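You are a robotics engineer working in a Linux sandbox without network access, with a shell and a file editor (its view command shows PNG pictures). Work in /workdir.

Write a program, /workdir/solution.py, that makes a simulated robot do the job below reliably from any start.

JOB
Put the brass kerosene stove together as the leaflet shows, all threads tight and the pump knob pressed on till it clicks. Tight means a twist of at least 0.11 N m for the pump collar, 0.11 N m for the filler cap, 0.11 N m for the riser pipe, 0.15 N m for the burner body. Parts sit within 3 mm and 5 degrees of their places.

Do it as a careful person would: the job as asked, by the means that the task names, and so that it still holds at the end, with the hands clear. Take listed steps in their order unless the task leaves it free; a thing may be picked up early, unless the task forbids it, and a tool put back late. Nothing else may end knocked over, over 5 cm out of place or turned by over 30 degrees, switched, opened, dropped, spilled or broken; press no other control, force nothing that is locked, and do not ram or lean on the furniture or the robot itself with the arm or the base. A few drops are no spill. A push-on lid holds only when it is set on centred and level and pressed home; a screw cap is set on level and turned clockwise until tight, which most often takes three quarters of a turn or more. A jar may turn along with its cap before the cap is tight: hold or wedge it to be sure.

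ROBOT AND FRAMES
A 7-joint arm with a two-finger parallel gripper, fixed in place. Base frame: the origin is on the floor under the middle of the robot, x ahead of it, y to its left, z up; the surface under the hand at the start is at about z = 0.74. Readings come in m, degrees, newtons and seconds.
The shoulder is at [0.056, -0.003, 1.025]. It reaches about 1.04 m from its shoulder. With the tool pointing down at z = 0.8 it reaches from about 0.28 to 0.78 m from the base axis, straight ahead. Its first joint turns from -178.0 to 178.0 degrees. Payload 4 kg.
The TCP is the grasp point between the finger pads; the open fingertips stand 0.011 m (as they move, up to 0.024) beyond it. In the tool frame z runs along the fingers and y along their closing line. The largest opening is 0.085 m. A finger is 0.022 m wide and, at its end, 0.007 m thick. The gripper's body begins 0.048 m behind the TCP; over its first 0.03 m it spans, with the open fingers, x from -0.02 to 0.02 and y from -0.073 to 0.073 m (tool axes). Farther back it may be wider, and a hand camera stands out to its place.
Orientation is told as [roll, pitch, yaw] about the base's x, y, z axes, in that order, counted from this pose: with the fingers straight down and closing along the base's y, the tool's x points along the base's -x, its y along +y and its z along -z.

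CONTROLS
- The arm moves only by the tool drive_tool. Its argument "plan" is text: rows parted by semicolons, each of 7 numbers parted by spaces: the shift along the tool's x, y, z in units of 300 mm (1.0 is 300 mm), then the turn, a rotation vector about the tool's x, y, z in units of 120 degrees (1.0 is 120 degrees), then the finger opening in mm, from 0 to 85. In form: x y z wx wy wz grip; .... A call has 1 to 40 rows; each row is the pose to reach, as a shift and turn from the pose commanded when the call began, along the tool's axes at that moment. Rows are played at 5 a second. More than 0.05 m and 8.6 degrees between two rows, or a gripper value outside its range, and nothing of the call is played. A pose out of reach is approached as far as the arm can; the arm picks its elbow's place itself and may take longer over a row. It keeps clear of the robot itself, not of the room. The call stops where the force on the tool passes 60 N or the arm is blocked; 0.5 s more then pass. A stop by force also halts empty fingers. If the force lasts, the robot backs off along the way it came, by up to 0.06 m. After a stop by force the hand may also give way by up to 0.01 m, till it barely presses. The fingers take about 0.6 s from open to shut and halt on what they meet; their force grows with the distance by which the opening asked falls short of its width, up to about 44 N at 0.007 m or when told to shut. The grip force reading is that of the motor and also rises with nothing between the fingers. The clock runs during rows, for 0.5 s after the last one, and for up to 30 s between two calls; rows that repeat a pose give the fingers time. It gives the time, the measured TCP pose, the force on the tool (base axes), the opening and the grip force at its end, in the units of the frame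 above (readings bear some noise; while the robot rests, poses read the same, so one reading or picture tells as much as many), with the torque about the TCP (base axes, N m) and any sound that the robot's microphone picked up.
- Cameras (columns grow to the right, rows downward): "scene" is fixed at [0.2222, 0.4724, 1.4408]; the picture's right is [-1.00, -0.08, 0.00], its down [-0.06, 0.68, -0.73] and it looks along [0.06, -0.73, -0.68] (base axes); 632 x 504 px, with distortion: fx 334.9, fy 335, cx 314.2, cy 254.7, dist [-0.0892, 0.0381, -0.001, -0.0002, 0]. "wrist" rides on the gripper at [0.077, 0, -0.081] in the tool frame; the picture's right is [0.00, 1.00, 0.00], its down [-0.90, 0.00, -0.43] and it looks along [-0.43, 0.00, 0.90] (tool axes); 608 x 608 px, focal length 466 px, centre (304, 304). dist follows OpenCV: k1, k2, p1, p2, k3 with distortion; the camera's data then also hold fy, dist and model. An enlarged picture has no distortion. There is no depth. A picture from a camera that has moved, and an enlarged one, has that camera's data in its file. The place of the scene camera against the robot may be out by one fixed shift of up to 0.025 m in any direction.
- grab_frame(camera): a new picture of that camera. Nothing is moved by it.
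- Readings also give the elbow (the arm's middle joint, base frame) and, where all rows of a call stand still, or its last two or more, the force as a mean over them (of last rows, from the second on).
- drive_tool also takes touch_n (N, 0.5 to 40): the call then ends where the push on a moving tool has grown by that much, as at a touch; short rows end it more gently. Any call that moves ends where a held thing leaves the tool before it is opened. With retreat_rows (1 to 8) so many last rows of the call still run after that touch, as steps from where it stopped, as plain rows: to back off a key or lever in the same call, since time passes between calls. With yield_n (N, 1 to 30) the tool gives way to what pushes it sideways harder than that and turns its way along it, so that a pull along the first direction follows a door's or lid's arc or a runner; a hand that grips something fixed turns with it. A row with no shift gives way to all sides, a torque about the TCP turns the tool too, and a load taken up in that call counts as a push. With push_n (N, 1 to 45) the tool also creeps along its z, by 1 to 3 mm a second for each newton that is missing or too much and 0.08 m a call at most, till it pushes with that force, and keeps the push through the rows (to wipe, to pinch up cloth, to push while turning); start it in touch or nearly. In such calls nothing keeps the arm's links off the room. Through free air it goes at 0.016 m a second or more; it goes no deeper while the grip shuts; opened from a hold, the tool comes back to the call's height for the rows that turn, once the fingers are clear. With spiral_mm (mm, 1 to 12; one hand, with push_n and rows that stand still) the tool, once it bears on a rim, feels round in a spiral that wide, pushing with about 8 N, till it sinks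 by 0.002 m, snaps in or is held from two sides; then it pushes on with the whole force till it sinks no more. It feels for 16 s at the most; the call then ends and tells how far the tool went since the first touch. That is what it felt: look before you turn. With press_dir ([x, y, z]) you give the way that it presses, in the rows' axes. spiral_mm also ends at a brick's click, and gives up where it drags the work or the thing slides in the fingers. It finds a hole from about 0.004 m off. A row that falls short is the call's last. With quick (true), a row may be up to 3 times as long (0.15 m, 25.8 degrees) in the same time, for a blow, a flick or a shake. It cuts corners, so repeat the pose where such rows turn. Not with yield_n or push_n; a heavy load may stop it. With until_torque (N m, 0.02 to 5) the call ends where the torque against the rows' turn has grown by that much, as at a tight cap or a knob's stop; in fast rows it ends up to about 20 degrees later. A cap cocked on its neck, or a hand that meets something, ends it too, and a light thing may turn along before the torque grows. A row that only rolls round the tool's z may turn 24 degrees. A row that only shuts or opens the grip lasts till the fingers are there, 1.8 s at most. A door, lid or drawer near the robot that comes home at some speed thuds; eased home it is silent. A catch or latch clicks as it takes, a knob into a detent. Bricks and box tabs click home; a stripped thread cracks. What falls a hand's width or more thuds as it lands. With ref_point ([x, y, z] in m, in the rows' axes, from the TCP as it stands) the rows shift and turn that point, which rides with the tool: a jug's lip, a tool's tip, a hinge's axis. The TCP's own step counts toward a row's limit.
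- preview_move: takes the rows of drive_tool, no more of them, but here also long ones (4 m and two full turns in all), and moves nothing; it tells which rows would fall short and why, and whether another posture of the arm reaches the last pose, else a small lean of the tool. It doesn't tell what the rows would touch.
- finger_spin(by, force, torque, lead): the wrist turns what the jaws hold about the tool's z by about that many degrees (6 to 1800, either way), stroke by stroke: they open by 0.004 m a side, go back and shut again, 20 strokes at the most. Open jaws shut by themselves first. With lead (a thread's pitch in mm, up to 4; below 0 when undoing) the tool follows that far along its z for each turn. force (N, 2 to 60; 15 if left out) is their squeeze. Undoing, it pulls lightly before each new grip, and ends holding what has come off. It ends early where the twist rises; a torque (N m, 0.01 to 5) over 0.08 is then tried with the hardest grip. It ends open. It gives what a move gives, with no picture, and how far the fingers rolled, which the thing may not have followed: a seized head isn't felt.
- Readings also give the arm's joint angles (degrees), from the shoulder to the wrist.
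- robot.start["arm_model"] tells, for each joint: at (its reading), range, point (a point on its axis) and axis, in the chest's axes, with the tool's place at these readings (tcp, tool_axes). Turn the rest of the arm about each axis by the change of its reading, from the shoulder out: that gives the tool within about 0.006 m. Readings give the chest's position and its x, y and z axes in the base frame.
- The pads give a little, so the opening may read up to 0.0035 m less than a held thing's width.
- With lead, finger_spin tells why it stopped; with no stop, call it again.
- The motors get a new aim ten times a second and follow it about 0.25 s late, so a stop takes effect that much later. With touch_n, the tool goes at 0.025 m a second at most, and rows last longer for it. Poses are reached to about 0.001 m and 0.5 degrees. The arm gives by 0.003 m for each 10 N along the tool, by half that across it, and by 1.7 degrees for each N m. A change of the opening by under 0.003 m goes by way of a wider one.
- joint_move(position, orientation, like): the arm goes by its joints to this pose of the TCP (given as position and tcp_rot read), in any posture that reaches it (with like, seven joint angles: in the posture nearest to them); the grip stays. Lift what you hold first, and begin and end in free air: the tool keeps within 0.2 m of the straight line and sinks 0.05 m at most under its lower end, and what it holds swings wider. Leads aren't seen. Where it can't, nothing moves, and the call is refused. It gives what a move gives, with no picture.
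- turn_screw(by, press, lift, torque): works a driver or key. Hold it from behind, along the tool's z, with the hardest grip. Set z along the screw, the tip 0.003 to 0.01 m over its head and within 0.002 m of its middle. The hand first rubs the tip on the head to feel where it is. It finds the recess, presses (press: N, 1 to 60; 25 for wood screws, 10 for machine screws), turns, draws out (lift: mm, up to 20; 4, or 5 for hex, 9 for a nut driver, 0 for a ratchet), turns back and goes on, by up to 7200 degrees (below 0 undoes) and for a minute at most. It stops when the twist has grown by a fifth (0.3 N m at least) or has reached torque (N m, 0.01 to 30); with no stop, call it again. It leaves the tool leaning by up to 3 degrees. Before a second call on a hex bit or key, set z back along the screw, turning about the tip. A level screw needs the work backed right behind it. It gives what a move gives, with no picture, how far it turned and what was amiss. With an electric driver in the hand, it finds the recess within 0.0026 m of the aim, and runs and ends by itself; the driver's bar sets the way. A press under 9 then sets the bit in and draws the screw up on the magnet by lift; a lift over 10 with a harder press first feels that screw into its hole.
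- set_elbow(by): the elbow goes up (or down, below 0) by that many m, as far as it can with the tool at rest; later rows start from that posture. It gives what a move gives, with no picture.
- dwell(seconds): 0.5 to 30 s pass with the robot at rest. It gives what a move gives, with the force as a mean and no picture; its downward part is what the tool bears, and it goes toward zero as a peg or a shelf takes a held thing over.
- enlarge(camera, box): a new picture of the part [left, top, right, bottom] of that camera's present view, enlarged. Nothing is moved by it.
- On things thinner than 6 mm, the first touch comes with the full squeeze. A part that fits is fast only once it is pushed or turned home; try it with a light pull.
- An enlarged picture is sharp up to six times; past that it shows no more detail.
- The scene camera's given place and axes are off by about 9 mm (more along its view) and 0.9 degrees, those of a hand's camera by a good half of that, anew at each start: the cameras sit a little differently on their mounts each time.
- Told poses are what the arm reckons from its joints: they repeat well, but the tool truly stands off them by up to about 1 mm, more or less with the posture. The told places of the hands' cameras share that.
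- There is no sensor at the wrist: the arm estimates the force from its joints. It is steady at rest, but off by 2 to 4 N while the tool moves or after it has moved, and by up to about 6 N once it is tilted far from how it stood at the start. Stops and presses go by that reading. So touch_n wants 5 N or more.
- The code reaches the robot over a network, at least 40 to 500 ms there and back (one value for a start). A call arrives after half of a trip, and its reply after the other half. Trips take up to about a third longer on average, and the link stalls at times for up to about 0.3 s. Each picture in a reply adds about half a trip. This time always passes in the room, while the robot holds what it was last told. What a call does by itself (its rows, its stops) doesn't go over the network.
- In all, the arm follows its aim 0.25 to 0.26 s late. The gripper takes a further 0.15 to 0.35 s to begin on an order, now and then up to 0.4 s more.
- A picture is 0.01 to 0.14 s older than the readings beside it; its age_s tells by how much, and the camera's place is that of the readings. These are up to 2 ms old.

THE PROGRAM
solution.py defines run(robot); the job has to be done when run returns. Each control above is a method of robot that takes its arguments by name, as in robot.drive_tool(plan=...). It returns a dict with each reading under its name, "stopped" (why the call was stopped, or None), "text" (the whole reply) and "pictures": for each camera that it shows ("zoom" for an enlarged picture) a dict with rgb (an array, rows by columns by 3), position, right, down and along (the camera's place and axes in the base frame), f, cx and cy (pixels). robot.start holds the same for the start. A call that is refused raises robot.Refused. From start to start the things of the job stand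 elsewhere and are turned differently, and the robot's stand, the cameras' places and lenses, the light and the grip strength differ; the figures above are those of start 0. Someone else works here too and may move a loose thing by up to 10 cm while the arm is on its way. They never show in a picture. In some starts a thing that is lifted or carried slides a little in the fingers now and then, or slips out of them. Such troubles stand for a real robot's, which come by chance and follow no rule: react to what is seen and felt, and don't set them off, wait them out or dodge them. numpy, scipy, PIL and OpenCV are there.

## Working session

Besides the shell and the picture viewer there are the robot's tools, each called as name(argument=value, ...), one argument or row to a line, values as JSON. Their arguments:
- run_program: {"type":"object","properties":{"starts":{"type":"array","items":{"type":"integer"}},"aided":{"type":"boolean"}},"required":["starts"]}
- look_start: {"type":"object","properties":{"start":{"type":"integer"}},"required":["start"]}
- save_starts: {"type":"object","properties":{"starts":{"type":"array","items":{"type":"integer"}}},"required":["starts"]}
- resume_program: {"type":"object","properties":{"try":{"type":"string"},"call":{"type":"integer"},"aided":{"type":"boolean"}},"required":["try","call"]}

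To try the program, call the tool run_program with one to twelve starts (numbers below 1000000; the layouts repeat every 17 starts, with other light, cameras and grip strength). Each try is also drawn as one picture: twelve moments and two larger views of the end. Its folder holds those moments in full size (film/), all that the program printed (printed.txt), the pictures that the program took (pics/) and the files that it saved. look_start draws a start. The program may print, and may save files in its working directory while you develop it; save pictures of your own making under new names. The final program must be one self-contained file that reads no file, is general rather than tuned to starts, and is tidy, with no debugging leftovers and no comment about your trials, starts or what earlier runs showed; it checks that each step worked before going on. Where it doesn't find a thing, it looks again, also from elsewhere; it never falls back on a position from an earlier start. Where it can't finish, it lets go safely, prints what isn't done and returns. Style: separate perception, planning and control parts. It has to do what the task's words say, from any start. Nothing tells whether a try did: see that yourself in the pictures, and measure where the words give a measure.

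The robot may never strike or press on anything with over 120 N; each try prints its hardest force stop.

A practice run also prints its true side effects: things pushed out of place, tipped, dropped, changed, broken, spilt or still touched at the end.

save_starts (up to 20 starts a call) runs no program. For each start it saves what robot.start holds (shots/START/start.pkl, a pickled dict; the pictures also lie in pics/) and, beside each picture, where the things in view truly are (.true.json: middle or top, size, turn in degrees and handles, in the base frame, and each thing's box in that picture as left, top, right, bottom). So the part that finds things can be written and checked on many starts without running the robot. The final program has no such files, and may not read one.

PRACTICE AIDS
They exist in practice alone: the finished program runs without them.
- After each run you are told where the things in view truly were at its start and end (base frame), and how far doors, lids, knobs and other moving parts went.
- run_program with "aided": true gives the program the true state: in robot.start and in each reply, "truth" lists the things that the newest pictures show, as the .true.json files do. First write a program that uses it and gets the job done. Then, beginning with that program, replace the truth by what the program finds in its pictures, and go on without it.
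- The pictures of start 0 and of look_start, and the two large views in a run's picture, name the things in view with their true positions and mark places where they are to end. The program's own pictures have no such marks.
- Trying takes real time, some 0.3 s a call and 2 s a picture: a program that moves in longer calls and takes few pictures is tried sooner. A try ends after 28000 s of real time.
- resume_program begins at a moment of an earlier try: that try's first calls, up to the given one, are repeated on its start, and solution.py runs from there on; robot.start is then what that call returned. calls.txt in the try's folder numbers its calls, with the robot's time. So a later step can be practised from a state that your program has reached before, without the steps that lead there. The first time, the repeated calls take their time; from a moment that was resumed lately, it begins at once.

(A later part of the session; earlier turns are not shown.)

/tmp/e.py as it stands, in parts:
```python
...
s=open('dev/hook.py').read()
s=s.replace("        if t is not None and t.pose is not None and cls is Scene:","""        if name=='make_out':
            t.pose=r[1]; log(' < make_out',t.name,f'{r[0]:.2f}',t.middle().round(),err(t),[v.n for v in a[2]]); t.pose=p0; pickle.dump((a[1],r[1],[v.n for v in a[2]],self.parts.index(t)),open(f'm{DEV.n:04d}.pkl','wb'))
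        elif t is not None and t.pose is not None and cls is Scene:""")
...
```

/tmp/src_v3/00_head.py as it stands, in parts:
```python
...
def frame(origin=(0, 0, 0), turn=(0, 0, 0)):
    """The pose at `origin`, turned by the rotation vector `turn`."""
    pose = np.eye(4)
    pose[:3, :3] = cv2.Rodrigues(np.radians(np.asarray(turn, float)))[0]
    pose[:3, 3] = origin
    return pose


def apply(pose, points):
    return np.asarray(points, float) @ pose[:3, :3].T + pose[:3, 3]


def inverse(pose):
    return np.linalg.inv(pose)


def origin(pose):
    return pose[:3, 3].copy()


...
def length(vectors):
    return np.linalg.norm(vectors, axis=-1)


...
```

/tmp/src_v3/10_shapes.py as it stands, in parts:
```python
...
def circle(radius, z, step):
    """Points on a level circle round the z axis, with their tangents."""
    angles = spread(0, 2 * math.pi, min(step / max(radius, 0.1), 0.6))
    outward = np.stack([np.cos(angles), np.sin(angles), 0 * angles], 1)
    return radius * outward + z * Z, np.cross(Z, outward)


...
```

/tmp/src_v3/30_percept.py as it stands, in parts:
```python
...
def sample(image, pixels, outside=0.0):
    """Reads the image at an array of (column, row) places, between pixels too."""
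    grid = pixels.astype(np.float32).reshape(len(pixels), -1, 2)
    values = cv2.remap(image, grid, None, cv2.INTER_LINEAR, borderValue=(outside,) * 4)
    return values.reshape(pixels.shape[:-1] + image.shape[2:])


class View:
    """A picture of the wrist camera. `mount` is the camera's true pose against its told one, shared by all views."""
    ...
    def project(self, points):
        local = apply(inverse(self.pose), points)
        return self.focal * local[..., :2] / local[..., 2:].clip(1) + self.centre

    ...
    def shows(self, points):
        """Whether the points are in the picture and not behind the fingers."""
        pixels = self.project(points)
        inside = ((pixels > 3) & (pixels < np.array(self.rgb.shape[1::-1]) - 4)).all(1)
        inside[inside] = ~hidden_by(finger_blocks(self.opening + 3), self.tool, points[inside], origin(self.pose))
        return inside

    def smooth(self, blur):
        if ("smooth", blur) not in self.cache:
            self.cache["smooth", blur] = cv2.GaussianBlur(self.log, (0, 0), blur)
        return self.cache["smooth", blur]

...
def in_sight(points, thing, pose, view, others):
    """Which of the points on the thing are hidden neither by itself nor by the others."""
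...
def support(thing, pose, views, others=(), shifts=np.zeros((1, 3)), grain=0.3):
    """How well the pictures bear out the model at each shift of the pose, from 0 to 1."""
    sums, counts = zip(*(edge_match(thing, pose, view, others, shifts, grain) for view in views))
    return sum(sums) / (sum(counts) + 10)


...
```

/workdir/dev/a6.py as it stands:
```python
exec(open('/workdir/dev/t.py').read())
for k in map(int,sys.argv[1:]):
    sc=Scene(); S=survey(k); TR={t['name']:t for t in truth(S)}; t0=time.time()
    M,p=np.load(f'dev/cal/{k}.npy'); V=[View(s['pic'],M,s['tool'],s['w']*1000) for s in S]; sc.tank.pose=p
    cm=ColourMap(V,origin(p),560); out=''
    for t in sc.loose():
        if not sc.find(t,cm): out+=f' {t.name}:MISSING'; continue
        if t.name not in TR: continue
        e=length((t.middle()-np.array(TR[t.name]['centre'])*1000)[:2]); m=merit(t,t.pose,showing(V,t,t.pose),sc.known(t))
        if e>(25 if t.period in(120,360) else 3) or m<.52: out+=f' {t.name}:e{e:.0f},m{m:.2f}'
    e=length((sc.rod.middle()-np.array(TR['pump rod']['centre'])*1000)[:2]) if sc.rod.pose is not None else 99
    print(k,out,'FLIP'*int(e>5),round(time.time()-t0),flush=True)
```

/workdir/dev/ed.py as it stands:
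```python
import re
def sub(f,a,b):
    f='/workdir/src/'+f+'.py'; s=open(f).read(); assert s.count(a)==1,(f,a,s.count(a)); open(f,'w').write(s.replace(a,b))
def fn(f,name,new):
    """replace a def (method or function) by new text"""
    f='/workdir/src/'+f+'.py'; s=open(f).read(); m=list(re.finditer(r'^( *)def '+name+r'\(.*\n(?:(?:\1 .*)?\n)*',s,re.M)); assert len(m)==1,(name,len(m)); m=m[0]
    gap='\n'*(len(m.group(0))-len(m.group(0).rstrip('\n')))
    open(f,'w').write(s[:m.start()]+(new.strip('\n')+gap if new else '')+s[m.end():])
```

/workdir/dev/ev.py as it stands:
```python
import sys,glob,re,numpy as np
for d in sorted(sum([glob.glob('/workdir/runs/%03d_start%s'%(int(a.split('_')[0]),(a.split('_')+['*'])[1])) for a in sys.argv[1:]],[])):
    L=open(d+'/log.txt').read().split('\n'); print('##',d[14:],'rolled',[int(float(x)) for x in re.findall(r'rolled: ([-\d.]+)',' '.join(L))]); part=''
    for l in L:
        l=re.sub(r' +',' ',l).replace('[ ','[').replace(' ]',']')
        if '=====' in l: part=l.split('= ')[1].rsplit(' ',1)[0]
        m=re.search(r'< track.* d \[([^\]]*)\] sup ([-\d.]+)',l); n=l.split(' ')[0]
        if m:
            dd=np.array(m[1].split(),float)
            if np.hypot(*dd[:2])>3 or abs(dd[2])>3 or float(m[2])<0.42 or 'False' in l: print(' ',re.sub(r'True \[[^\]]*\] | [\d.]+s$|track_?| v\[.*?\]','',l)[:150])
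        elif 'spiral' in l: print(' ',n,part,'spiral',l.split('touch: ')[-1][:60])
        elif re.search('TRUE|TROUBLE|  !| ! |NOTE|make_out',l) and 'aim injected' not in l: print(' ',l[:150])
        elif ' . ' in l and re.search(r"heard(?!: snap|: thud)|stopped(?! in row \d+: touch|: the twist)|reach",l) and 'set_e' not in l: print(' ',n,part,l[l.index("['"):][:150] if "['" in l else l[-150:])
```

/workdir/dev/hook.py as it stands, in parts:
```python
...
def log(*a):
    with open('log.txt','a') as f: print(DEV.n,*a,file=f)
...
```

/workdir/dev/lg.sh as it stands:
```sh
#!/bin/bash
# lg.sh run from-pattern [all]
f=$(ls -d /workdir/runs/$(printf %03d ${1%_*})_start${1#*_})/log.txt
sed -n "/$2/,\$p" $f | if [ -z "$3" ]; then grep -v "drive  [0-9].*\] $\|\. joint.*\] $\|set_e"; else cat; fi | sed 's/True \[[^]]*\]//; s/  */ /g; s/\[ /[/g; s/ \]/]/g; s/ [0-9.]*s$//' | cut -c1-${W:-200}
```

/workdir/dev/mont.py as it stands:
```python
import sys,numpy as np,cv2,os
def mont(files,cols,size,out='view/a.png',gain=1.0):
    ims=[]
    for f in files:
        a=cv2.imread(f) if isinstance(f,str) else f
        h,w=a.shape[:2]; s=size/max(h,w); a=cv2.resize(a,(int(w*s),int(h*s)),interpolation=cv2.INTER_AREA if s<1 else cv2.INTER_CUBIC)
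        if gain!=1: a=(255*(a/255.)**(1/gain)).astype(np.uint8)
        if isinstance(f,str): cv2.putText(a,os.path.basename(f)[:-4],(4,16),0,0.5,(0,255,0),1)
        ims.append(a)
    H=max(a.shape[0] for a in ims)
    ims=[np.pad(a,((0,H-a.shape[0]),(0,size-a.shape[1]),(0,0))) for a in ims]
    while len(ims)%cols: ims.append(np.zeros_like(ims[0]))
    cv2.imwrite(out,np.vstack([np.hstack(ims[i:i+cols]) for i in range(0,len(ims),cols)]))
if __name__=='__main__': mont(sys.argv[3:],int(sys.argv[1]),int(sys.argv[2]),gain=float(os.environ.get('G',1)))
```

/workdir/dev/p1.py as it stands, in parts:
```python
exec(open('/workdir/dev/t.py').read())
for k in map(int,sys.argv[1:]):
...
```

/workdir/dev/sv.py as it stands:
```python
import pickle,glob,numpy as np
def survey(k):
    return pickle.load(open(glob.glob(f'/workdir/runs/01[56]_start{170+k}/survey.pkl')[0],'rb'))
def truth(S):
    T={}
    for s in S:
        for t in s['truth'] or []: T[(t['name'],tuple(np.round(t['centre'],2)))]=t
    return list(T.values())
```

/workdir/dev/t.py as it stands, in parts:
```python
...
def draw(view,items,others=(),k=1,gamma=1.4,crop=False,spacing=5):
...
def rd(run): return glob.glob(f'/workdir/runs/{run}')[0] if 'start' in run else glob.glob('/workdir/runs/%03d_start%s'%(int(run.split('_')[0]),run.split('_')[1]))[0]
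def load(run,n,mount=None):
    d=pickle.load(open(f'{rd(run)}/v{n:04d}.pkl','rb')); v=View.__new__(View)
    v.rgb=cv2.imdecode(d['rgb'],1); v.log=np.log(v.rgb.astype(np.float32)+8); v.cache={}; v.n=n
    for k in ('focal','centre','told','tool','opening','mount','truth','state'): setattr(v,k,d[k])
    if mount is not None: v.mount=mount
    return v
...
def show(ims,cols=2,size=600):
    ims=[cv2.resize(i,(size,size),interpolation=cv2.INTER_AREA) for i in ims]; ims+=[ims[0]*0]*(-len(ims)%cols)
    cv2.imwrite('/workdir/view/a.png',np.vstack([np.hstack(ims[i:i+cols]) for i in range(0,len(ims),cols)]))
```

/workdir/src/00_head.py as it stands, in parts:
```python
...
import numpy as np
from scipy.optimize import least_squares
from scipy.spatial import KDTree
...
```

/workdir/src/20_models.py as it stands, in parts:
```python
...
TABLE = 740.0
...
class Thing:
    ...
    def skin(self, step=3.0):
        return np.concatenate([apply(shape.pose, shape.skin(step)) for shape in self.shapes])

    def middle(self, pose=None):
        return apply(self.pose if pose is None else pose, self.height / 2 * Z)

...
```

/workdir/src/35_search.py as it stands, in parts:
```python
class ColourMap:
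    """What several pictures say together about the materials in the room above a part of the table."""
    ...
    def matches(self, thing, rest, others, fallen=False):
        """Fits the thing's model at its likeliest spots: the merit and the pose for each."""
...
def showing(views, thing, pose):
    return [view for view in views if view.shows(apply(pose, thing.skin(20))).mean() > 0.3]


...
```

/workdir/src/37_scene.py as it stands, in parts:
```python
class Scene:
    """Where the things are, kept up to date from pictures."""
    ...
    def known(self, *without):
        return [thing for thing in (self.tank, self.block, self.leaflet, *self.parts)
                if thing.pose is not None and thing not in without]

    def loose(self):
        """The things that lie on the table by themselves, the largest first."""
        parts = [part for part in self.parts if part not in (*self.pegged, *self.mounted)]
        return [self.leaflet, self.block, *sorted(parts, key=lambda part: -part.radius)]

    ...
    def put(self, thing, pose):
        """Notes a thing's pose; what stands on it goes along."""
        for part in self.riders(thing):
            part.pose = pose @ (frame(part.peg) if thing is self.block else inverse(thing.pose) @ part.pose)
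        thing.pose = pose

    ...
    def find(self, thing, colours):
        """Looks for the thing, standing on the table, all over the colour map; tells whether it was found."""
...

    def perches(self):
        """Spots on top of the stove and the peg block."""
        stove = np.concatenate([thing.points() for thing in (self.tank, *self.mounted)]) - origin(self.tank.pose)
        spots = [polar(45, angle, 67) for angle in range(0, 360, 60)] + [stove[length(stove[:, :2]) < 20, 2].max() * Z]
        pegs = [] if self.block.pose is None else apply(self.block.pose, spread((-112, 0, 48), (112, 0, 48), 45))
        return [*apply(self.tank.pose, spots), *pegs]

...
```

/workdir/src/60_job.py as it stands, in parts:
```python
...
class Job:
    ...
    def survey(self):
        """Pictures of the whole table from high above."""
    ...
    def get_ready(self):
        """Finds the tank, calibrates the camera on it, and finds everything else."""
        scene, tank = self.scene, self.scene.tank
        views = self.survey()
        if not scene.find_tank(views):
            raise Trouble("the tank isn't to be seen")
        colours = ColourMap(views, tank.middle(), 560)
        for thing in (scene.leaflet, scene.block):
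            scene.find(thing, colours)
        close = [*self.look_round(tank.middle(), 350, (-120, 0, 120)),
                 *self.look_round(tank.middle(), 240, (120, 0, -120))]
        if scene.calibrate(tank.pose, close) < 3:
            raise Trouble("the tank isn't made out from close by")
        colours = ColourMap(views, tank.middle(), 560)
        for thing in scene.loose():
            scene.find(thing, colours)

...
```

```bash
cd /workdir && cat > dev/surv.py <<'EOF'
# all saved surveys: name -> (views, tank pose, truth by name)
def all_surveys():
    names=[str(k) for k in range(17)]
    for d in sorted(glob.glob('/workdir/runs/0*_start*')):
        if os.path.exists(d+'/log.txt') and '> survey' in open(d+'/log.txt').read(300): names.append('%d_%s'%(int(d[14:17]),d.split('start')[1]))
    return names
def get_survey(name):
    if '_' not in name:
        k=int(name); S=survey(k); M,p=np.load(f'/workdir/dev/cal/{k}.npy')
        return [View(s['pic'],M,s['tool'],s['w']*1000) for s in S],p,{t['name']:t for t in truth(S)}
    d=rd(name); L=open(d+'/log.txt').read().split('\n')
    end=min(int(l.split()[0]) for l in L if '> look_round' in l)
    st=pickle.load(open(sorted(glob.glob(d+'/s0*.pkl'))[0],'rb'))
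    V=[load(name,n,st['mount']) for n in range(end+1) if os.path.exists(f'{d}/v{n:04d}.pkl')]
    return V,st['poses'][0],{n:t[0] for n,t in V[-1].truth.items()}
EOF
cat > dev/b1.py <<'EOF'
exec(open('/workdir/dev/t.py').read()); exec(open('/workdir/dev/surv.py').read())
N=all_surveys()
N=N[int(sys.argv[1])::2]
R={}
for name in N:
    V,p,TR=get_survey(name); sc=Scene(); sc.tank.pose=p; cm=ColourMap(V,origin(p),560); t0=time.time()
    for t in (sc.leaflet,sc.block): sc.find(t,cm)
    for t in sc.loose()[2:]:
        for m,pose in cm.matches(t,frame(TABLE*Z),sc.known()):
            e={n:length((t.middle(pose)-np.array(x['centre'])*1000)[:2]) for n,x in TR.items()}; n=min(e,key=e.get)
            vs=showing(V,t,pose); lum=[]; gr=[]
            for v in vs:
                pts=apply(pose,t.skin(2.5)); pts=pts[in_sight(pts,t,pose,v,sc.known())]
                if len(pts): lum.append(sample(v.smooth(1),v.project(pts)))
                ring=apply(pose,circle(t.radius+25,0,8)[0]); ring=ring[v.shows(ring)]
                if len(ring): gr.append(sample(v.smooth(1),v.project(ring)))
            R.setdefault(name,[]).append((t.name,n if e[n]<22 else '-',e[n],m,support(t,pose,vs,sc.known())[0] if vs else 0,np.concatenate(lum) if lum else None,np.median(np.concatenate(gr),0) if gr else None,origin(pose)))
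    print(name,round(time.time()-t0),end='; ',flush=True)
pickle.dump(R,open(f'/tmp/conf{sys.argv[1]}.pkl','wb'))
EOF
export OMP_NUM_THREADS=1; (python3 dev/b1.py 0 & python3 dev/b1.py 1; wait)
```

```text
1 8; 0 9; 2 7; 3 10; 4 10; 5 9; 6 8; 7 9; 8 8; 9 9; 10 10; 11 10; 12 8; 13 8; 14 8; 15 8; 16 9; 17_0 10; 17_6 9; 19_0 8; 19_6 9; 24_1 8; 24_2 9; 24_4 9; 24_5 8; 24_7 8; 24_8 7; 25_0 10; 25_13 8; 25_3 9; 25_4 9; 25_5 8; 25_9 8; Traceback (most recent call last):
  File "/workdir/dev/b1.py", line 6, in <module>
    V,p,TR=get_survey(name); sc=Scene(); sc.tank.pose=p; cm=ColourMap(V,origin(p),560); t0=time.time()
           ~~~~~~~~~~^^^^^^
  File "<string>", line 13, in get_survey
IndexError: list index out of range
Traceback (most recent call last):
  File "/workdir/dev/b1.py", line 6, in <module>
    V,p,TR=get_survey(name); sc=Scene(); sc.tank.pose=p; cm=ColourMap(V,origin(p),560); t0=time.time()
           ~~~~~~~~~~^^^^^^
  File "<string>", line 13, in get_survey
IndexError: list index out of range
```

```bash
cd /workdir && ls runs/026_start1 | tr '\n' ' ' | cut -c1-400; echo; for d in runs/02[678]*; do echo $d $(ls $d/s0*.pkl 2>/dev/null | wc -l); done
python3 - <<'EOF'
s=open('/workdir/dev/surv.py').read()
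s=s.replace("if os.path.exists(d+'/log.txt') and","if glob.glob(d+'/s0*.pkl') and os.path.exists(d+'/log.txt') and")
open('/workdir/dev/surv.py','w').write(s)
EOF
export OMP_NUM_THREADS=1; (python3 dev/b1.py 0 & python3 dev/b1.py 1; wait) | tail -c 300
```

```text
calls.txt drops.pkl film film.png fit10.pkl fit11.pkl fit12.pkl fit2.pkl fit4.pkl fit5.pkl fit7.pkl fit9.pkl log.txt pics printed.txt solution.py v0007.pkl v0009.pkl v0011.pkl v0013.pkl v0015.pkl v0017.pkl v0019.pkl v0021.pkl v0023.pkl v0025.pkl v0027.pkl v0029.pkl v0032.pkl v0034.pkl v0036.pkl v0039.pkl v0041.pkl v0042.pkl v0053.pkl v0055.pkl v0057.pkl v0059.pkl v0061.pkl v0063.pkl v0065.pkl v006

runs/026_start1 0
runs/026_start10 0
runs/026_start11 0
runs/026_start2 0
runs/026_start6 0
runs/026_start7 0
runs/027_start18 14
runs/027_start20 11
runs/028_start21 14
runs/028_start23 14
runs/028_start26 10
runs/028_start28 13
1 9; 0 10; 2 8; 3 11; 4 9; 5 8; 6 8; 7 9; 8 9; 9 10; 10 8; 11 8; 12 7; 13 8; 14 8; 15 9; 16 9; 17_0 11; 17_6 11; 19_0 10; 19_6 11; 24_1 10; 24_2 10; 24_4 11; 24_5 10; 24_7 10; 24_8 10; 25_0 11; 25_13 10; 25_3 11; 25_4 10; 25_5 11; 25_9 11; 27_18 10; 27_20 13; 28_21 11; 28_23 11; 28_26 10; 28_28 11; 
```

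```bash
cd /workdir && cat > /tmp/c.py <<'EOF'
import pickle,numpy as np
R={**pickle.load(open('/tmp/conf0.pkl','rb')),**pickle.load(open('/tmp/conf1.pkl','rb'))}
C={}
for k,L in R.items():
    b={}
    for t,n,e,m,s,lum,gr,o in L:
        if m>b.get((t,n),(0,))[0]: b[t,n]=(m,s,lum,gr,k)
    for key,v in b.items(): C.setdefault(key,[]).append(v)
for (t,n),L in sorted(C.items()):
    ms=np.array([x[0] for x in L])
    if ms.max()>.36:
        lum=np.array([np.exp(np.median(x[2][:,1])) for x in L if x[0]>.3]); rel=np.array([np.exp(np.median(x[2][:,1])-x[3][1]) for x in L if x[0]>.3]);relr=np.array([np.exp(np.median(x[2][:,0])-x[3][0]) for x in L if x[0]>.3])
        print(f'{t:15s} at {n:15s} n={len(L):2d} merit {ms.min():.2f} {np.median(ms):.2f} {ms.max():.2f}  lum {lum.min():.0f}-{lum.max():.0f} rel {rel.min():.2f}-{rel.max():.2f} relR {relr.min():.2f}-{relr.max():.2f}')
EOF
python3 /tmp/c.py
```

```text
burner body     at burner body     n=39 merit 0.61 0.72 0.79  lum 79-233 rel 0.92-1.43 relR 0.84-1.27
burner body     at filler cap      n=39 merit 0.22 0.28 0.37  lum 72-157 rel 0.84-1.02 relR 0.88-1.00
burner body     at spirit cup      n=39 merit 0.22 0.29 0.41  lum 95-186 rel 0.82-1.05 relR 0.84-1.09
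burner thimble  at -               n=39 merit 0.10 0.42 0.54  lum 72-147 rel 0.61-0.78 relR 0.52-0.66
burner thimble  at burner thimble  n=39 merit 0.51 0.66 0.75  lum 100-199 rel 1.02-1.42 relR 0.84-1.03
burner thimble  at flame cap       n=12 merit 0.20 0.38 0.48  lum 76-101 rel 0.76-1.02 relR 0.60-0.68
burner thimble  at pump knob       n=14 merit 0.43 0.56 0.67  lum 65-132 rel 0.53-0.67 relR 0.46-0.58
filler cap      at filler cap      n=39 merit 0.62 0.73 0.82  lum 77-158 rel 0.77-1.15 relR 0.82-1.06
filler cap      at pump collar     n=35 merit 0.03 0.26 0.66  lum 83-161 rel 0.94-1.50 relR 0.84-1.39
flame cap       at burner body     n= 4 merit 0.35 0.40 0.41  lum 148-220 rel 0.86-1.31 relR 0.84-1.08
flame cap       at flame cap       n=39 merit 0.52 0.71 0.78  lum 48-88 rel 0.62-0.90 relR 0.50-0.63
flame cap       at pump knob       n=21 merit 0.23 0.36 0.46  lum 52-143 rel 0.61-0.75 relR 0.55-0.75
pan ring        at pan ring        n=39 merit 0.56 0.71 0.75  lum 68-138 rel 0.67-0.82 relR 0.54-0.62
pump collar     at filler cap      n=39 merit 0.47 0.54 0.58  lum 73-154 rel 0.76-1.09 relR 0.81-1.05
pump collar     at pump collar     n=39 merit 0.64 0.83 0.87  lum 86-162 rel 0.93-1.40 relR 0.81-1.34
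pump knob       at -               n=39 merit 0.26 0.34 0.48  lum 74-149 rel 0.64-0.85 relR 0.54-0.68
pump knob       at burner thimble  n=39 merit 0.32 0.45 0.55  lum 91-195 rel 0.96-1.41 relR 0.86-1.05
pump knob       at flame cap       n=39 merit 0.20 0.31 0.43  lum 57-99 rel 0.74-1.00 relR 0.58-0.68
pump knob       at pump knob       n=39 merit 0.51 0.72 0.81  lum 46-121 rel 0.46-0.74 relR 0.42-0.58
spirit cup      at spirit cup      n=39 merit 0.66 0.75 0.80  lum 71-163 rel 0.70-0.99 relR 0.70-0.96
wind shield     at wind shield     n=39 merit 0.57 0.72 0.80  lum 43-74 rel 0.59-0.83 relR 0.36-0.49
```

```bash
cd /workdir && cat > /tmp/c.py <<'EOF'
import pickle,numpy as np
R={**pickle.load(open('/tmp/conf0.pkl','rb')),**pickle.load(open('/tmp/conf1.pkl','rb'))}
C={}; M=[]
for k,L in R.items():
    b={}
    for t,n,e,m,s,lum,gr,o in L:
        if m>b.get((t,n),(0,))[0]: b[t,n]=(m,s,lum,gr,k)
    for key,v in b.items(): C.setdefault(key,[]).append(v)
    g=lambda a,c:b.get((a,c),(0,))[0]
    M.append([g(a,a)+g(c,c)-g(a,c)-g(c,a) for a,c in (('pump knob','burner thimble'),('filler cap','pump collar'),('flame cap','pump knob'))]+[g('burner thimble','burner thimble')-g('burner thimble','-')])
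print(np.sort(np.array(M),0)[:5].round(2))
for (t,n),L in sorted(C.items()):
    if t in('pump knob','burner thimble','flame cap','pan ring') and max(x[0] for x in L)>.36:
        out=''
        for th in (.6,.7,.8,.9,1.):
            f=np.array([(np.exp(x[2][:,0]-x[3][0])<th).mean() for x in L if x[0]>.3]); out+=f' <{th}: {f.min():.2f}-{f.max():.2f}'
        print(f'{t:15s} at {n:15s}',out)
EOF
python3 /tmp/c.py
cat > /tmp/e.py <<'EOF'
exec(open('/workdir/dev/t.py').read()); exec(open('/workdir/dev/surv.py').read())
R={**pickle.load(open('/tmp/conf0.pkl','rb')),**pickle.load(open('/tmp/conf1.pkl','rb'))}
I=[]
for name in ('28_23','3','7','24_5','25_9','12'):
    V,p,TR=get_survey(name); sc=Scene(); sc.tank.pose=p; cm=ColourMap(V,origin(p),560); sc.find(sc.leaflet,cm)
    x=max((x for x in R[name] if x[0]=='burner thimble' and x[1]=='-'),key=lambda x:x[3]); t=sc.parts[6]; pose=frame(x[7])
    print(name,round(x[3],2),apply(inverse(sc.leaflet.pose),x[7]))
    v=min(showing(V,t,pose),key=lambda v:length(v.project(x[7])-304))
    I.append(draw(v,[(t,pose),(sc.leaflet,sc.leaflet.pose)]))
show(I,3,450)
EOF
python3 /tmp/e.py
```

```text
[[0.24 0.36 0.52 0.06]
 [0.25 0.36 0.53 0.12]
 [0.28 0.47 0.56 0.15]
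 [0.34 0.48 0.57 0.16]
 [0.39 0.49 0.6  0.16]]
burner thimble  at -                <0.6: 0.35-0.70 <0.7: 0.62-0.91 <0.8: 0.77-0.99 <0.9: 0.90-1.00 <1.0: 0.94-1.00
burner thimble  at burner thimble   <0.6: 0.00-0.20 <0.7: 0.00-0.30 <0.8: 0.02-0.45 <0.9: 0.12-0.61 <1.0: 0.46-0.83
burner thimble  at flame cap        <0.6: 0.15-0.49 <0.7: 0.65-0.83 <0.8: 0.88-0.99 <0.9: 0.99-1.00 <1.0: 1.00-1.00
burner thimble  at pump knob        <0.6: 0.55-0.71 <0.7: 0.64-0.80 <0.8: 0.72-0.93 <0.9: 0.85-1.00 <1.0: 0.90-1.00
flame cap       at burner body      <0.6: 0.06-0.24 <0.7: 0.11-0.35 <0.8: 0.24-0.47 <0.9: 0.30-0.55 <1.0: 0.41-0.64
flame cap       at flame cap        <0.6: 0.41-0.71 <0.7: 0.72-0.92 <0.8: 0.87-1.00 <0.9: 0.94-1.00 <1.0: 0.96-1.00
flame cap       at pump knob        <0.6: 0.31-0.64 <0.7: 0.42-0.83 <0.8: 0.59-0.92 <0.9: 0.74-0.99 <1.0: 0.78-1.00
pan ring        at pan ring         <0.6: 0.43-0.71 <0.7: 0.73-0.93 <0.8: 0.90-0.99 <0.9: 0.96-1.00 <1.0: 0.98-1.00
pump knob       at -                <0.6: 0.31-0.72 <0.7: 0.56-0.84 <0.8: 0.72-0.95 <0.9: 0.83-1.00 <1.0: 0.88-1.00
pump knob       at burner thimble   <0.6: 0.00-0.19 <0.7: 0.05-0.27 <0.8: 0.10-0.41 <0.9: 0.22-0.62 <1.0: 0.43-0.85
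pump knob       at flame cap        <0.6: 0.17-0.59 <0.7: 0.58-0.87 <0.8: 0.81-0.98 <0.9: 0.90-1.00 <1.0: 0.93-1.00
pump knob       at pump knob        <0.6: 0.57-0.91 <0.7: 0.70-0.99 <0.8: 0.78-1.00 <0.9: 0.85-1.00 <1.0: 0.87-1.00
28_23 0.42 [ 436.53 -145.29    0.  ]
3 0.43 [ 379.03 -127.45    0.  ]
7 0.38 [350.85 -82.63   0.  ]
24_5 0.43 [ 386.39 -181.28    0.  ]
25_9 0.4 [411.85 -96.58   0.  ]
12 0.38 [ 373.45 -152.35    0.  ]
```

View /workdir/view/a.png

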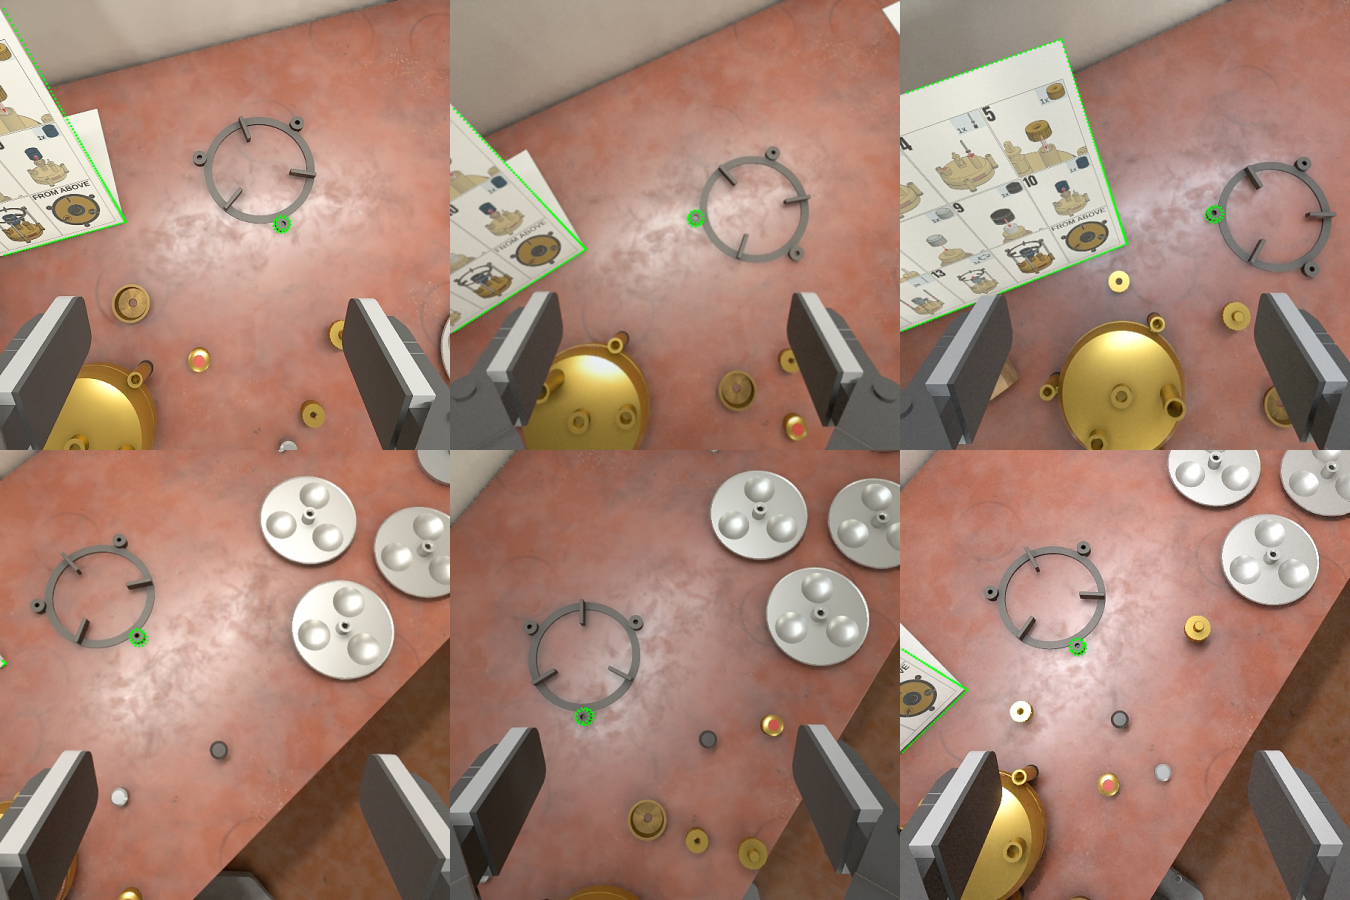

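```bash
cd /workdir && cp -r src /tmp/src_v4 && cat > /tmp/e.py <<'EOF'
exec(open('/workdir/dev/ed.py').read())
sub('00_head','from scipy.optimize import least_squares','from scipy.optimize import least_squares, linear_sum_assignment')
fn('37_scene','loose','')
sub('37_scene','''    def perches(self):''','''    def find_rest(self, colours):
        """Finds all but the tank. The round parts look much alike, so they are dealt out to the spots together."""
        alike = [part for part in self.parts if not (part.peg or part.period)]
        for thing in (self.leaflet, self.block, *(part for part in self.parts if part.period)):
            self.find(thing, colours)
        spots, best = [], {}
        for row, part in enumerate(alike):
            for score, pose in colours.matches(part, frame(TABLE * Z), self.known(*alike)):
                spots.append(origin(pose))
                pair = row, np.argmax(length(spots - origin(pose)) < 20)
                best[pair] = max(best.get(pair, (0, None)), (score, pose), key=lambda match: match[0])
        scores = np.zeros((len(alike), len(spots)))
        for pair, (score, _) in best.items():
            scores[pair] = score
        for pair in zip(*linear_sum_assignment(scores, maximize=True)):
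            if scores[pair] > self.MADE_OUT:
                self.put(alike[pair[0]], best[pair][1])
                self.places.append(spots[pair[1]])

    def perches(self):''')
sub('60_job','''        colours = ColourMap(views, tank.middle(), 560)
        for thing in scene.loose():
            scene.find(thing, colours)
''','''        scene.find_rest(ColourMap(views, tank.middle(), 560))
''')
EOF
python3 /tmp/e.py; grep -n "loose" src/*.py dev/hook.py dev/p*.py
cat > dev/a7.py <<'EOF'
exec(open('/workdir/dev/t.py').read()); exec(open('/workdir/dev/surv.py').read())
for name in all_surveys()[int(sys.argv[1])::2]:
    V,p,TR=get_survey(name); sc=Scene(); sc.tank.pose=p; sc.find_rest(ColourMap(V,origin(p),560)); out=''
    for t in sc.parts:
        if t.pose is None: out+=f' {t.name}:MISSING'; continue
        if t.name=='stove leg': continue
        e=length((t.middle()-np.array(TR[t.name]['centre'])*1000)[:2])
        if e>(25 if t.period else 4): out+=f' {t.name}:e{e:.0f}'
    print(name,out,end='; ',flush=True)
EOF
export OMP_NUM_THREADS=1; (python3 dev/a7.py 0 & python3 dev/a7.py 1; wait)
```

```text
dev/p2.py:21:    sc.places=[origin(t.pose) for t in sc.loose() if t.pose is not None]
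1 ; 0 ; 2 ; 3 ; 4 ; 5 ; 6 ; 7 ; 8 ; 9  filler cap:e9 riser pipe:e5 pump rod:e5 pump collar:e6 spirit cup:e7 burner body:e7 burner thimble:e7 flame cap:e6 pump knob:e8; 10 ; 11 ; 12 ; 13 ; 14 ; 15 ; 16 ; 17_0 ; 17_6 ; 19_0 ; 19_6 ; 24_1 ; 24_2 ; 24_4 ; 24_5 ; 24_7 ; 24_8 ; 25_0 ; 25_13 ; 25_3 ; 25_4 ; 25_5 ; 25_9 ; 27_18 ; 27_20 ; 28_21 ; 28_23 ; 28_26 ; 28_28 ; 
```

```bash
cd /workdir && cat dev/p1.py dev/p2.py; python3 dev/ev.py 28_26 | cut -c1-140 | head -70
```

```text
exec(open('/workdir/dev/t.py').read())
for k in map(int,sys.argv[1:]):
    sc=Scene(); f=f'dev/cal/scene{k}.pkl'; TH=[sc.tank,sc.block,sc.leaflet,*sc.parts]
    for t,p in zip(TH,pickle.load(open(f,'rb'))): t.pose=p
    out=''; t0=time.time()
    for p in sc.parts:
        if p.pose is not None:
            ob=sc.obstacles(p); pl=plan_transfer(p,p.pose,[sc.seat(p)],ob)
            if pl is None: out+=f' {p.name}:NONE{origin(p.pose)[:2].round()}'
            else:
                a,b=pl.source@pl.grasp,pl.target@pl.grasp
                l=angle_between(a[:3,2],-Z); c=clearance(a,pl.opening,ob,99),clearance(b,p.width+12,ob,99)
                if l>1 or min(c)<6: out+=f' {p.name.split()[0][0]}{p.name.split()[1][:3]}:L{l:.0f},c{c[0]:.0f}/{c[1]:.0f}'
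        else: out+=f' {p.name}?'
        p.pose=sc.seat(p)
    print(k,'tank r',round(length((origin(sc.tank.pose)-SHOULDER)[:2])),out,round(time.time()-t0),flush=True)
"""planner on random rests"""
exec(open('/workdir/dev/t.py').read())
def chord(p,g):
    if p.period: return 99
    sk=p.skin(1.0); zs=np.unique(sk[abs(length(sk[:,:2])-p.width/2)<1.3,2].round()); loc=apply(inverse(g),np.outer(zs,Z)); tip=fingertip(p.width)
    return ((abs(loc[:,0])<11)&(loc[:,2]<tip)&(loc[:,2]>tip-37)).sum()
def chain(p,sc):
    out=''
    for step in range(4):
        pl=choose_transfer(p,sc); direct=pl and p.is_at(sc.seat(p),pl.target)
        if pl is None: return out+' NONE'
        l=lambda T: round((180-tilt_of(T))*np.sign(T[2,0]+1e-6))
        out+=f' [{l(pl.source@pl.grasp)}>{l(pl.target@pl.grasp)} c{chord(p,pl.grasp)}'+(']' if direct else f' t{tilt_of(pl.target):.0f}]')
        if direct: return out
        p.pose=pl.target
        if abs(tilt_of(p.pose)-60)<1: p.pose=shifted(frame(turn=bearing(p.pose[:3,2])*Z)@p.rests()[1],p.middle()*(1,1,0))
    return out+' LOOP'
def layout(k,i):
    sc=Scene(); TH=[sc.tank,sc.block,sc.leaflet,*sc.parts]
    for t,q in zip(TH,pickle.load(open(f'dev/cal/scene{k}.pkl','rb'))): t.pose=q
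    sc.places=[origin(t.pose) for t in sc.loose() if t.pose is not None]
    for q in sc.parts[:i]: q.pose=sc.seat(q)
    return sc
if __name__=='__main__' and sys.argv[1:2]!=['real']:
  for k in map(int,sys.argv[1:]):
    rng=np.random.default_rng(k)
    for i in rng.choice(13,5,replace=False):
        sc=layout(k,i); p=sc.parts[i]; a=origin(p.pose); R=p.rests()[1:]; R=R[:1] if p.peg else R; tree=KDTree(sc.obstacles(p)[:,:2]); t0=time.time()
        while 1:
            c=a+rng.random()*(origin(sc.tank.pose)-a)+rng.normal(0,40,3); p.pose=shifted(frame(turn=rng.random()*360*Z)@R[rng.integers(len(R))],c*(1,1,0))
            d=tree.query(p.points(3)[:,:2])[0].min()
            if d>3: break
        print(k,p.name,f't{tilt_of(p.pose):.0f} gap{d:.0f} r{length((p.middle()-SHOULDER)[:2]):.0f}',chain(p,sc),f'{time.time()-t0:.0f}s',flush=True)
else:
  for k in map(int,sys.argv[2:]):
    for f in sorted(glob.glob(f'runs/026_start{k}/fit*.pkl')):
        i=int(f.split('fit')[1][:-4]); sc=layout(k,i); p=sc.parts[i]; p.pose=pickle.load(open(f,'rb')); t0=time.time()
        d=KDTree(sc.obstacles(p)).query(p.points(3))[0].min()
        print(k,i,p.name,f't{tilt_of(p.pose):.0f} z{p.middle()[2]-740:.0f} gap{d:.0f} r{length((p.middle()-SHOULDER)[:2]):.0f}',chain(p,sc),f'{time.time()-t0:.0f}s',flush=True)
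## 028_start26 rolled [900, 144, 960, 113, 960, 119]
  46 TRUE MOVE filler cap [0.29, -0.573, 0.8] [0.45, -0.442, 0.751] yaw -106.0 124.0 tilt 172
  46 NOTE injected drop filler cap
  65 < make_out filler cap 0.66 [452. -444. 750.] err [0.8 -0.5 0.] tilt 179.5/180 [61, 63, 65]
  76 TRUE MOVE filler cap [0.477, -0.291, 0.789] [0.477, -0.291, 0.755] yaw -170.0 -170.0 tilt 91
  86 < make_out filler cap 0.61 [479. -292. 755.] err [0.6 -1.1 0.2] tilt 90.0/90 [81, 83, 86]
  104 filler cap spiral [0.0009, -0.0038, -0.0056]', 'stopped in row 5: it sank and 
  143 TRUE MOVE pump rod [0.399, 0.025, 0.84] [0.399, 0.025, 0.79] yaw -88.0 -98.0 tilt 0
  143 NOTE injected drop pump rod
  154 < make_out pump rod 0.56 [399. 24. 790.] err [0.5 -1. -0.3] tilt 0.3/0 [149, 151, 154]
  212 TRUE MOVE spirit cup [0.364, -0.363, 0.798] [0.298, -0.364, 0.747] yaw 2.0 -11.0 tilt 180
  212 NOTE injected drop spirit cup
  222 < make_out spirit cup 0.00 [310. -189. 747.] err [11.6 175.1 0.5] tilt 0.0/180 [218, 220, 222]
  237 < make_out spirit cup 0.67 [299. -364. 747.] err [0.5 -0.2 -0.2] tilt 177.4/180 [233, 235, 237]
  247 TRUE MOVE spirit cup [0.389, -0.37, 0.784] [0.389, -0.371, 0.748] yaw -4.0 -4.0 tilt 178
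  256 < make_out spirit cup 0.65 [390. -371. 747.] err [0.6 -0.2 0.2] tilt 177.5/180 [252, 254, 256]
  265 TRUE MOVE spirit cup [0.388, -0.37, 0.782] [0.389, -0.371, 0.748] yaw -5.0 -5.0 tilt 179
  274 < make_out spirit cup 0.66 [390. -370. 747.] err [1.1 -0.5 0.1] tilt 177.8/180 [270, 272, 274]
  283 TRUE MOVE spirit cup [0.388, -0.371, 0.782] [0.389, -0.37, 0.748] yaw -3.0 -4.0 tilt 180
  292 < make_out spirit cup 0.59 [390. -371. 747.] err [1.2 -1. -1.] tilt 178.1/180 [288, 290, 292]
  301 TRUE MOVE spirit cup [0.389, -0.371, 0.783] [0.389, -0.371, 0.748] yaw -6.0 -7.0 tilt 180
  311 < make_out spirit cup 0.64 [389. -372. 747.] err [0.4 -0.6 0.2] tilt 177.6/180 [307, 309, 311]
  311 TROUBLE in fetch the spirit cup won't stand up
  319 < make_out spirit cup 0.64 [389. -372. 747.] err [0.4 -0.6 0.2] tilt 177.8/180 [315, 317, 319]
  326 TRUE MOVE spirit cup [0.389, -0.372, 0.747] [0.383, -0.366, 0.747] yaw -2.0 -7.0 tilt 180
  326 spirit cup ['stopped in row 6: the held thing left the tool']
  326 TROUBLE in grasp it slipped from the fingers
  336 < make_out spirit cup 0.64 [383. -366. 747.] err [0.5 -0. 0.2] tilt 177.6/180 [332, 334, 336]
  345 TRUE MOVE spirit cup [0.389, -0.371, 0.783] [0.389, -0.371, 0.748] yaw -13.0 -13.0 tilt 180
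  354 < make_out spirit cup 0.65 [390. -372. 747.] err [0.7 -0.7 -1.3] tilt 177.9/180 [350, 352, 354]
  363 TRUE MOVE spirit cup [0.389, -0.371, 0.784] [0.389, -0.371, 0.748] yaw -12.0 -12.0 tilt 179
  372 < make_out spirit cup 0.63 [390. -371. 747.] err [1.5 0. 0.1] tilt 177.7/180 [368, 370, 372]
  383 TRUE MOVE spirit cup [0.389, -0.371, 0.783] [0.389, -0.371, 0.748] yaw -5.0 -5.0 tilt 178
  392 < make_out spirit cup 0.64 [389. -372. 747.] err [0.4 -0.6 -0.3] tilt 177.7/180 [388, 390, 392]
  401 TRUE MOVE spirit cup [0.388, -0.371, 0.782] [0.389, -0.371, 0.748] yaw -3.0 -4.0 tilt 179
  410 < make_out spirit cup 0.65 [389. -371. 747.] err [0.3 0.3 -1.1] tilt 177.7/179 [406, 408, 410]
  410 TROUBLE in fetch the spirit cup won't stand up
  418 < make_out spirit cup 0.64 [389. -371. 747.] err [0.1 0. -0.8] tilt 177.6/179 [414, 416, 418]
  427 TRUE MOVE spirit cup [0.388, -0.37, 0.782] [0.388, -0.37, 0.748] yaw -4.0 -5.0 tilt 180
  436 < make_out spirit cup 0.64 [389. -370. 747.] err [1.3 -0.1 -0.9] tilt 177.9/180 [432, 434, 436]
  445 TRUE MOVE spirit cup [0.389, -0.37, 0.781] [0.39, -0.372, 0.748] yaw -6.0 -6.0 tilt 180
  454 < make_out spirit cup 0.66 [390. -372. 747.] err [0.6 -0.6 0.1] tilt 177.9/180 [450, 452, 454]
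  463 TRUE MOVE spirit cup [0.388, -0.371, 0.783] [0.389, -0.371, 0.748] yaw -12.0 -11.0 tilt 179
  473 < make_out spirit cup 0.64 [389. -371. 747.] err [0.3 0.1 -0.8] tilt 177.8/179 [469, 471, 473]
  483 TRUE MOVE spirit cup [0.389, -0.37, 0.782] [0.389, -0.371, 0.747] yaw -11.0 -6.0 tilt 180
  492 < make_out spirit cup 0.62 [389. -371. 747.] err [0.2 -0.4 -0.2] tilt 178.1/180 [488, 490, 492]
  492 TROUBLE in fetch the spirit cup won't stand up
  500 < make_out spirit cup 0.66 [389. -371. 747.] err [0.3 -0.3 -0.] tilt 177.9/180 [496, 498, 500]
  509 TRUE MOVE spirit cup [0.389, -0.371, 0.783] [0.388, -0.37, 0.748] yaw -5.0 -5.0 tilt 179
  518 < make_out spirit cup 0.61 [389. -371. 747.] err [1.4 -0.6 -1.] tilt 177.3/179 [514, 516, 518]
  525 spirit cup ['stopped in row 7: the held thing left the tool']
  525 TROUBLE in grasp it slipped from the fingers
  535 < make_out spirit cup 0.64 [389. -373. 747.] err [0.8 -0.4 -0.1] tilt 177.8/180 [531, 533, 535]
  545 TRUE MOVE spirit cup [0.388, -0.371, 0.783] [0.389, -0.37, 0.748] yaw -15.0 -15.0 tilt 180
  554 < make_out spirit cup 0.63 [390. -371. 747.] err [0.7 -0.9 -1.] tilt 177.8/180 [550, 552, 554]
  564 TRUE MOVE spirit cup [0.388, -0.371, 0.783] [0.389, -0.371, 0.748] yaw -15.0 -15.0 tilt 179
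  573 < make_out spirit cup 0.64 [390. -371. 747.] err [1. 0. -0.1] tilt 177.8/180 [569, 571, 573]
  583 TRUE MOVE spirit cup [0.388, -0.37, 0.783] [0.388, -0.371, 0.748] yaw -16.0 -16.0 tilt 180
  592 < make_out spirit cup 0.63 [390. -371. 747.] err [1.5 0.4 -1.] tilt 177.8/180 [588, 590, 592]
  602 TRUE MOVE spirit cup [0.389, -0.371, 0.783] [0.389, -0.371, 0.748] yaw -7.0 -7.0 tilt 179
  612 < make_out spirit cup 0.66 [389. -371. 747.] err [0.4 -0.2 -1.2] tilt 177.8/179 [608, 610, 612]
  612 TROUBLE in fetch the spirit cup won't stand up
  620 < make_out spirit cup 0.64 [389. -371. 747.] err [0.3 -0.1 -1.] tilt 177.8/179 [616, 618, 620]
  630 TRUE MOVE spirit cup [0.388, -0.37, 0.781] [0.389, -0.371, 0.748] yaw -6.0 -6.0 tilt 180
  639 < make_out spirit cup 0.63 [389. -371. 747.] err [1.1 0.3 -0.2] tilt 178.1/180 [635, 637, 639]
  648 TRUE MOVE spirit cup [0.388, -0.371, 0.782] [0.389, -0.371, 0.748] yaw -4.0 -4.0 tilt 179
  657 < make_out spirit cup 0.64 [390. -371. 747.] err [0.6 -0.2 -1.2] tilt 177.6/179 [653, 655, 657]
  669 TRUE MOVE spirit cup [0.389, -0.372, 0.782] [0.389, -0.372, 0.748] yaw -4.0 -4.0 tilt 179
  678 < make_out spirit cup 0.63 [390. -372. 747.] err [0.5 -0.1 -1.] tilt 177.8/179 [674, 676, 678]
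  690 TRUE MOVE spirit cup [0.389, -0.37, 0.782] [0.389, -0.371, 0.748] yaw -6.0 -6.0 tilt 180
```

```bash
cd /workdir && dev/lg.sh 28_26 "^237 " all | head -24; grep -n "^24[0-9]" runs/028_start26/calls.txt | cut -c1-200 | head; python3 dev/a6.py 9 2>&1 | tail -1; ls -la dev/cal/9.npy dev/cal/8.npy
```

```text
237 < make_out spirit cup 0.67 [299. -364. 747.] err [0.5 -0.2 -0.2] tilt 177.4/180 [233, 235, 237]
237 > put_on spirit cup
237 > fetch spirit cup
237 > approach spirit cup
238 . drive 764.4 [298.7 -364.6 811.7] [-0.2 -1.8 122.9] F [1. 0.4 -3.4] w 76.3 j [7. 6.] 
240 < track spirit cup d [-0.6 0. 0.] sup 0.83 v[239, 240] err [-0.1 -0.2 -0.2] tilt 177.4/180
240 > grasp spirit cup
241 . drive 765.9 [298.1 -364.8 796.7] [-0.5 -1.3 123.] F [0.5 -1. -1.2] w 76.3 j [7. 7.] 
242 . drive {'touch_n': 10} 768.3 [298.4 -364.3 760.7] [-0.5 -1.4 123.] F [1.6 1.7 -1.6] w 76.3 j [6. 8.] 
243 . drive 769.3 [298.5 -364.6 761.1] [-0.5 -1.3 123.] F [1.9 2.1 -2.1] w 76.3 j [6. 8.] 
244 . drive 771.1 [298.9 -364.7 761.3] [-0.4 -1.3 123.3] F [0.3 -0.1 1.7] w 51.3 j [6. 8.] 
245 . drive 772.9 [298.3 -365.4 810.8] [-0.6 -1.4 123.3] F [1.2 1. -2.3] w 51.3 j [7. 7.] 
245 > set_down 
246 . drive 774.9 [390.4 -372. 797.2] [-0.1 -3.7 130.] F [1.1 1.1 -0.2] w 51.3 j [5. 2.] 
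247 TRUE MOVE spirit cup [0.389, -0.37, 0.784] [0.389, -0.371, 0.748] yaw -4.0 -4.0 tilt 178
247 . drive {'touch_n': 7} 780.6 [389.9 -372.5 761.9] [0. -3.9 130.] F [-0.9 2.2 4.4] w 51.3 j [5. 3.] 
247 > release 
248 . drive 782.2 [389.8 -372.3 761.9] [0. -3.9 130.] F [0.5 1.1 -0.4] w 66.0 j [5. 3.] 
249 . drive 783.6 [389.7 -372.2 804.7] [0.2 -4.4 130.] F [0.4 -0.2 -1.1] w 66.0 j [5. 2.] 
249 > search spirit cup
249 > search_part spirit cup
249 > colour_maps spirit cup
249 > look_closely spirit cup
249 > look_round 
240:240 764.5 s enlarge
241:241 765.9 s drive_tool
242:242 768.3 s drive_tool
243:243 769.3 s drive_tool
244:244 771.1 s drive_tool
245:245 772.9 s drive_tool
246:246 774.9 s drive_tool
247:247 780.6 s drive_tool
248:248 782.2 s drive_tool
249:249 783.6 s drive_tool
AttributeError: 'Scene' object has no attribute 'loose'
-rw-r--r-- 1 agent agent 384 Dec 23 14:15 dev/cal/8.npy
-rw-r--r-- 1 agent agent 384 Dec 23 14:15 dev/cal/9.npy
```

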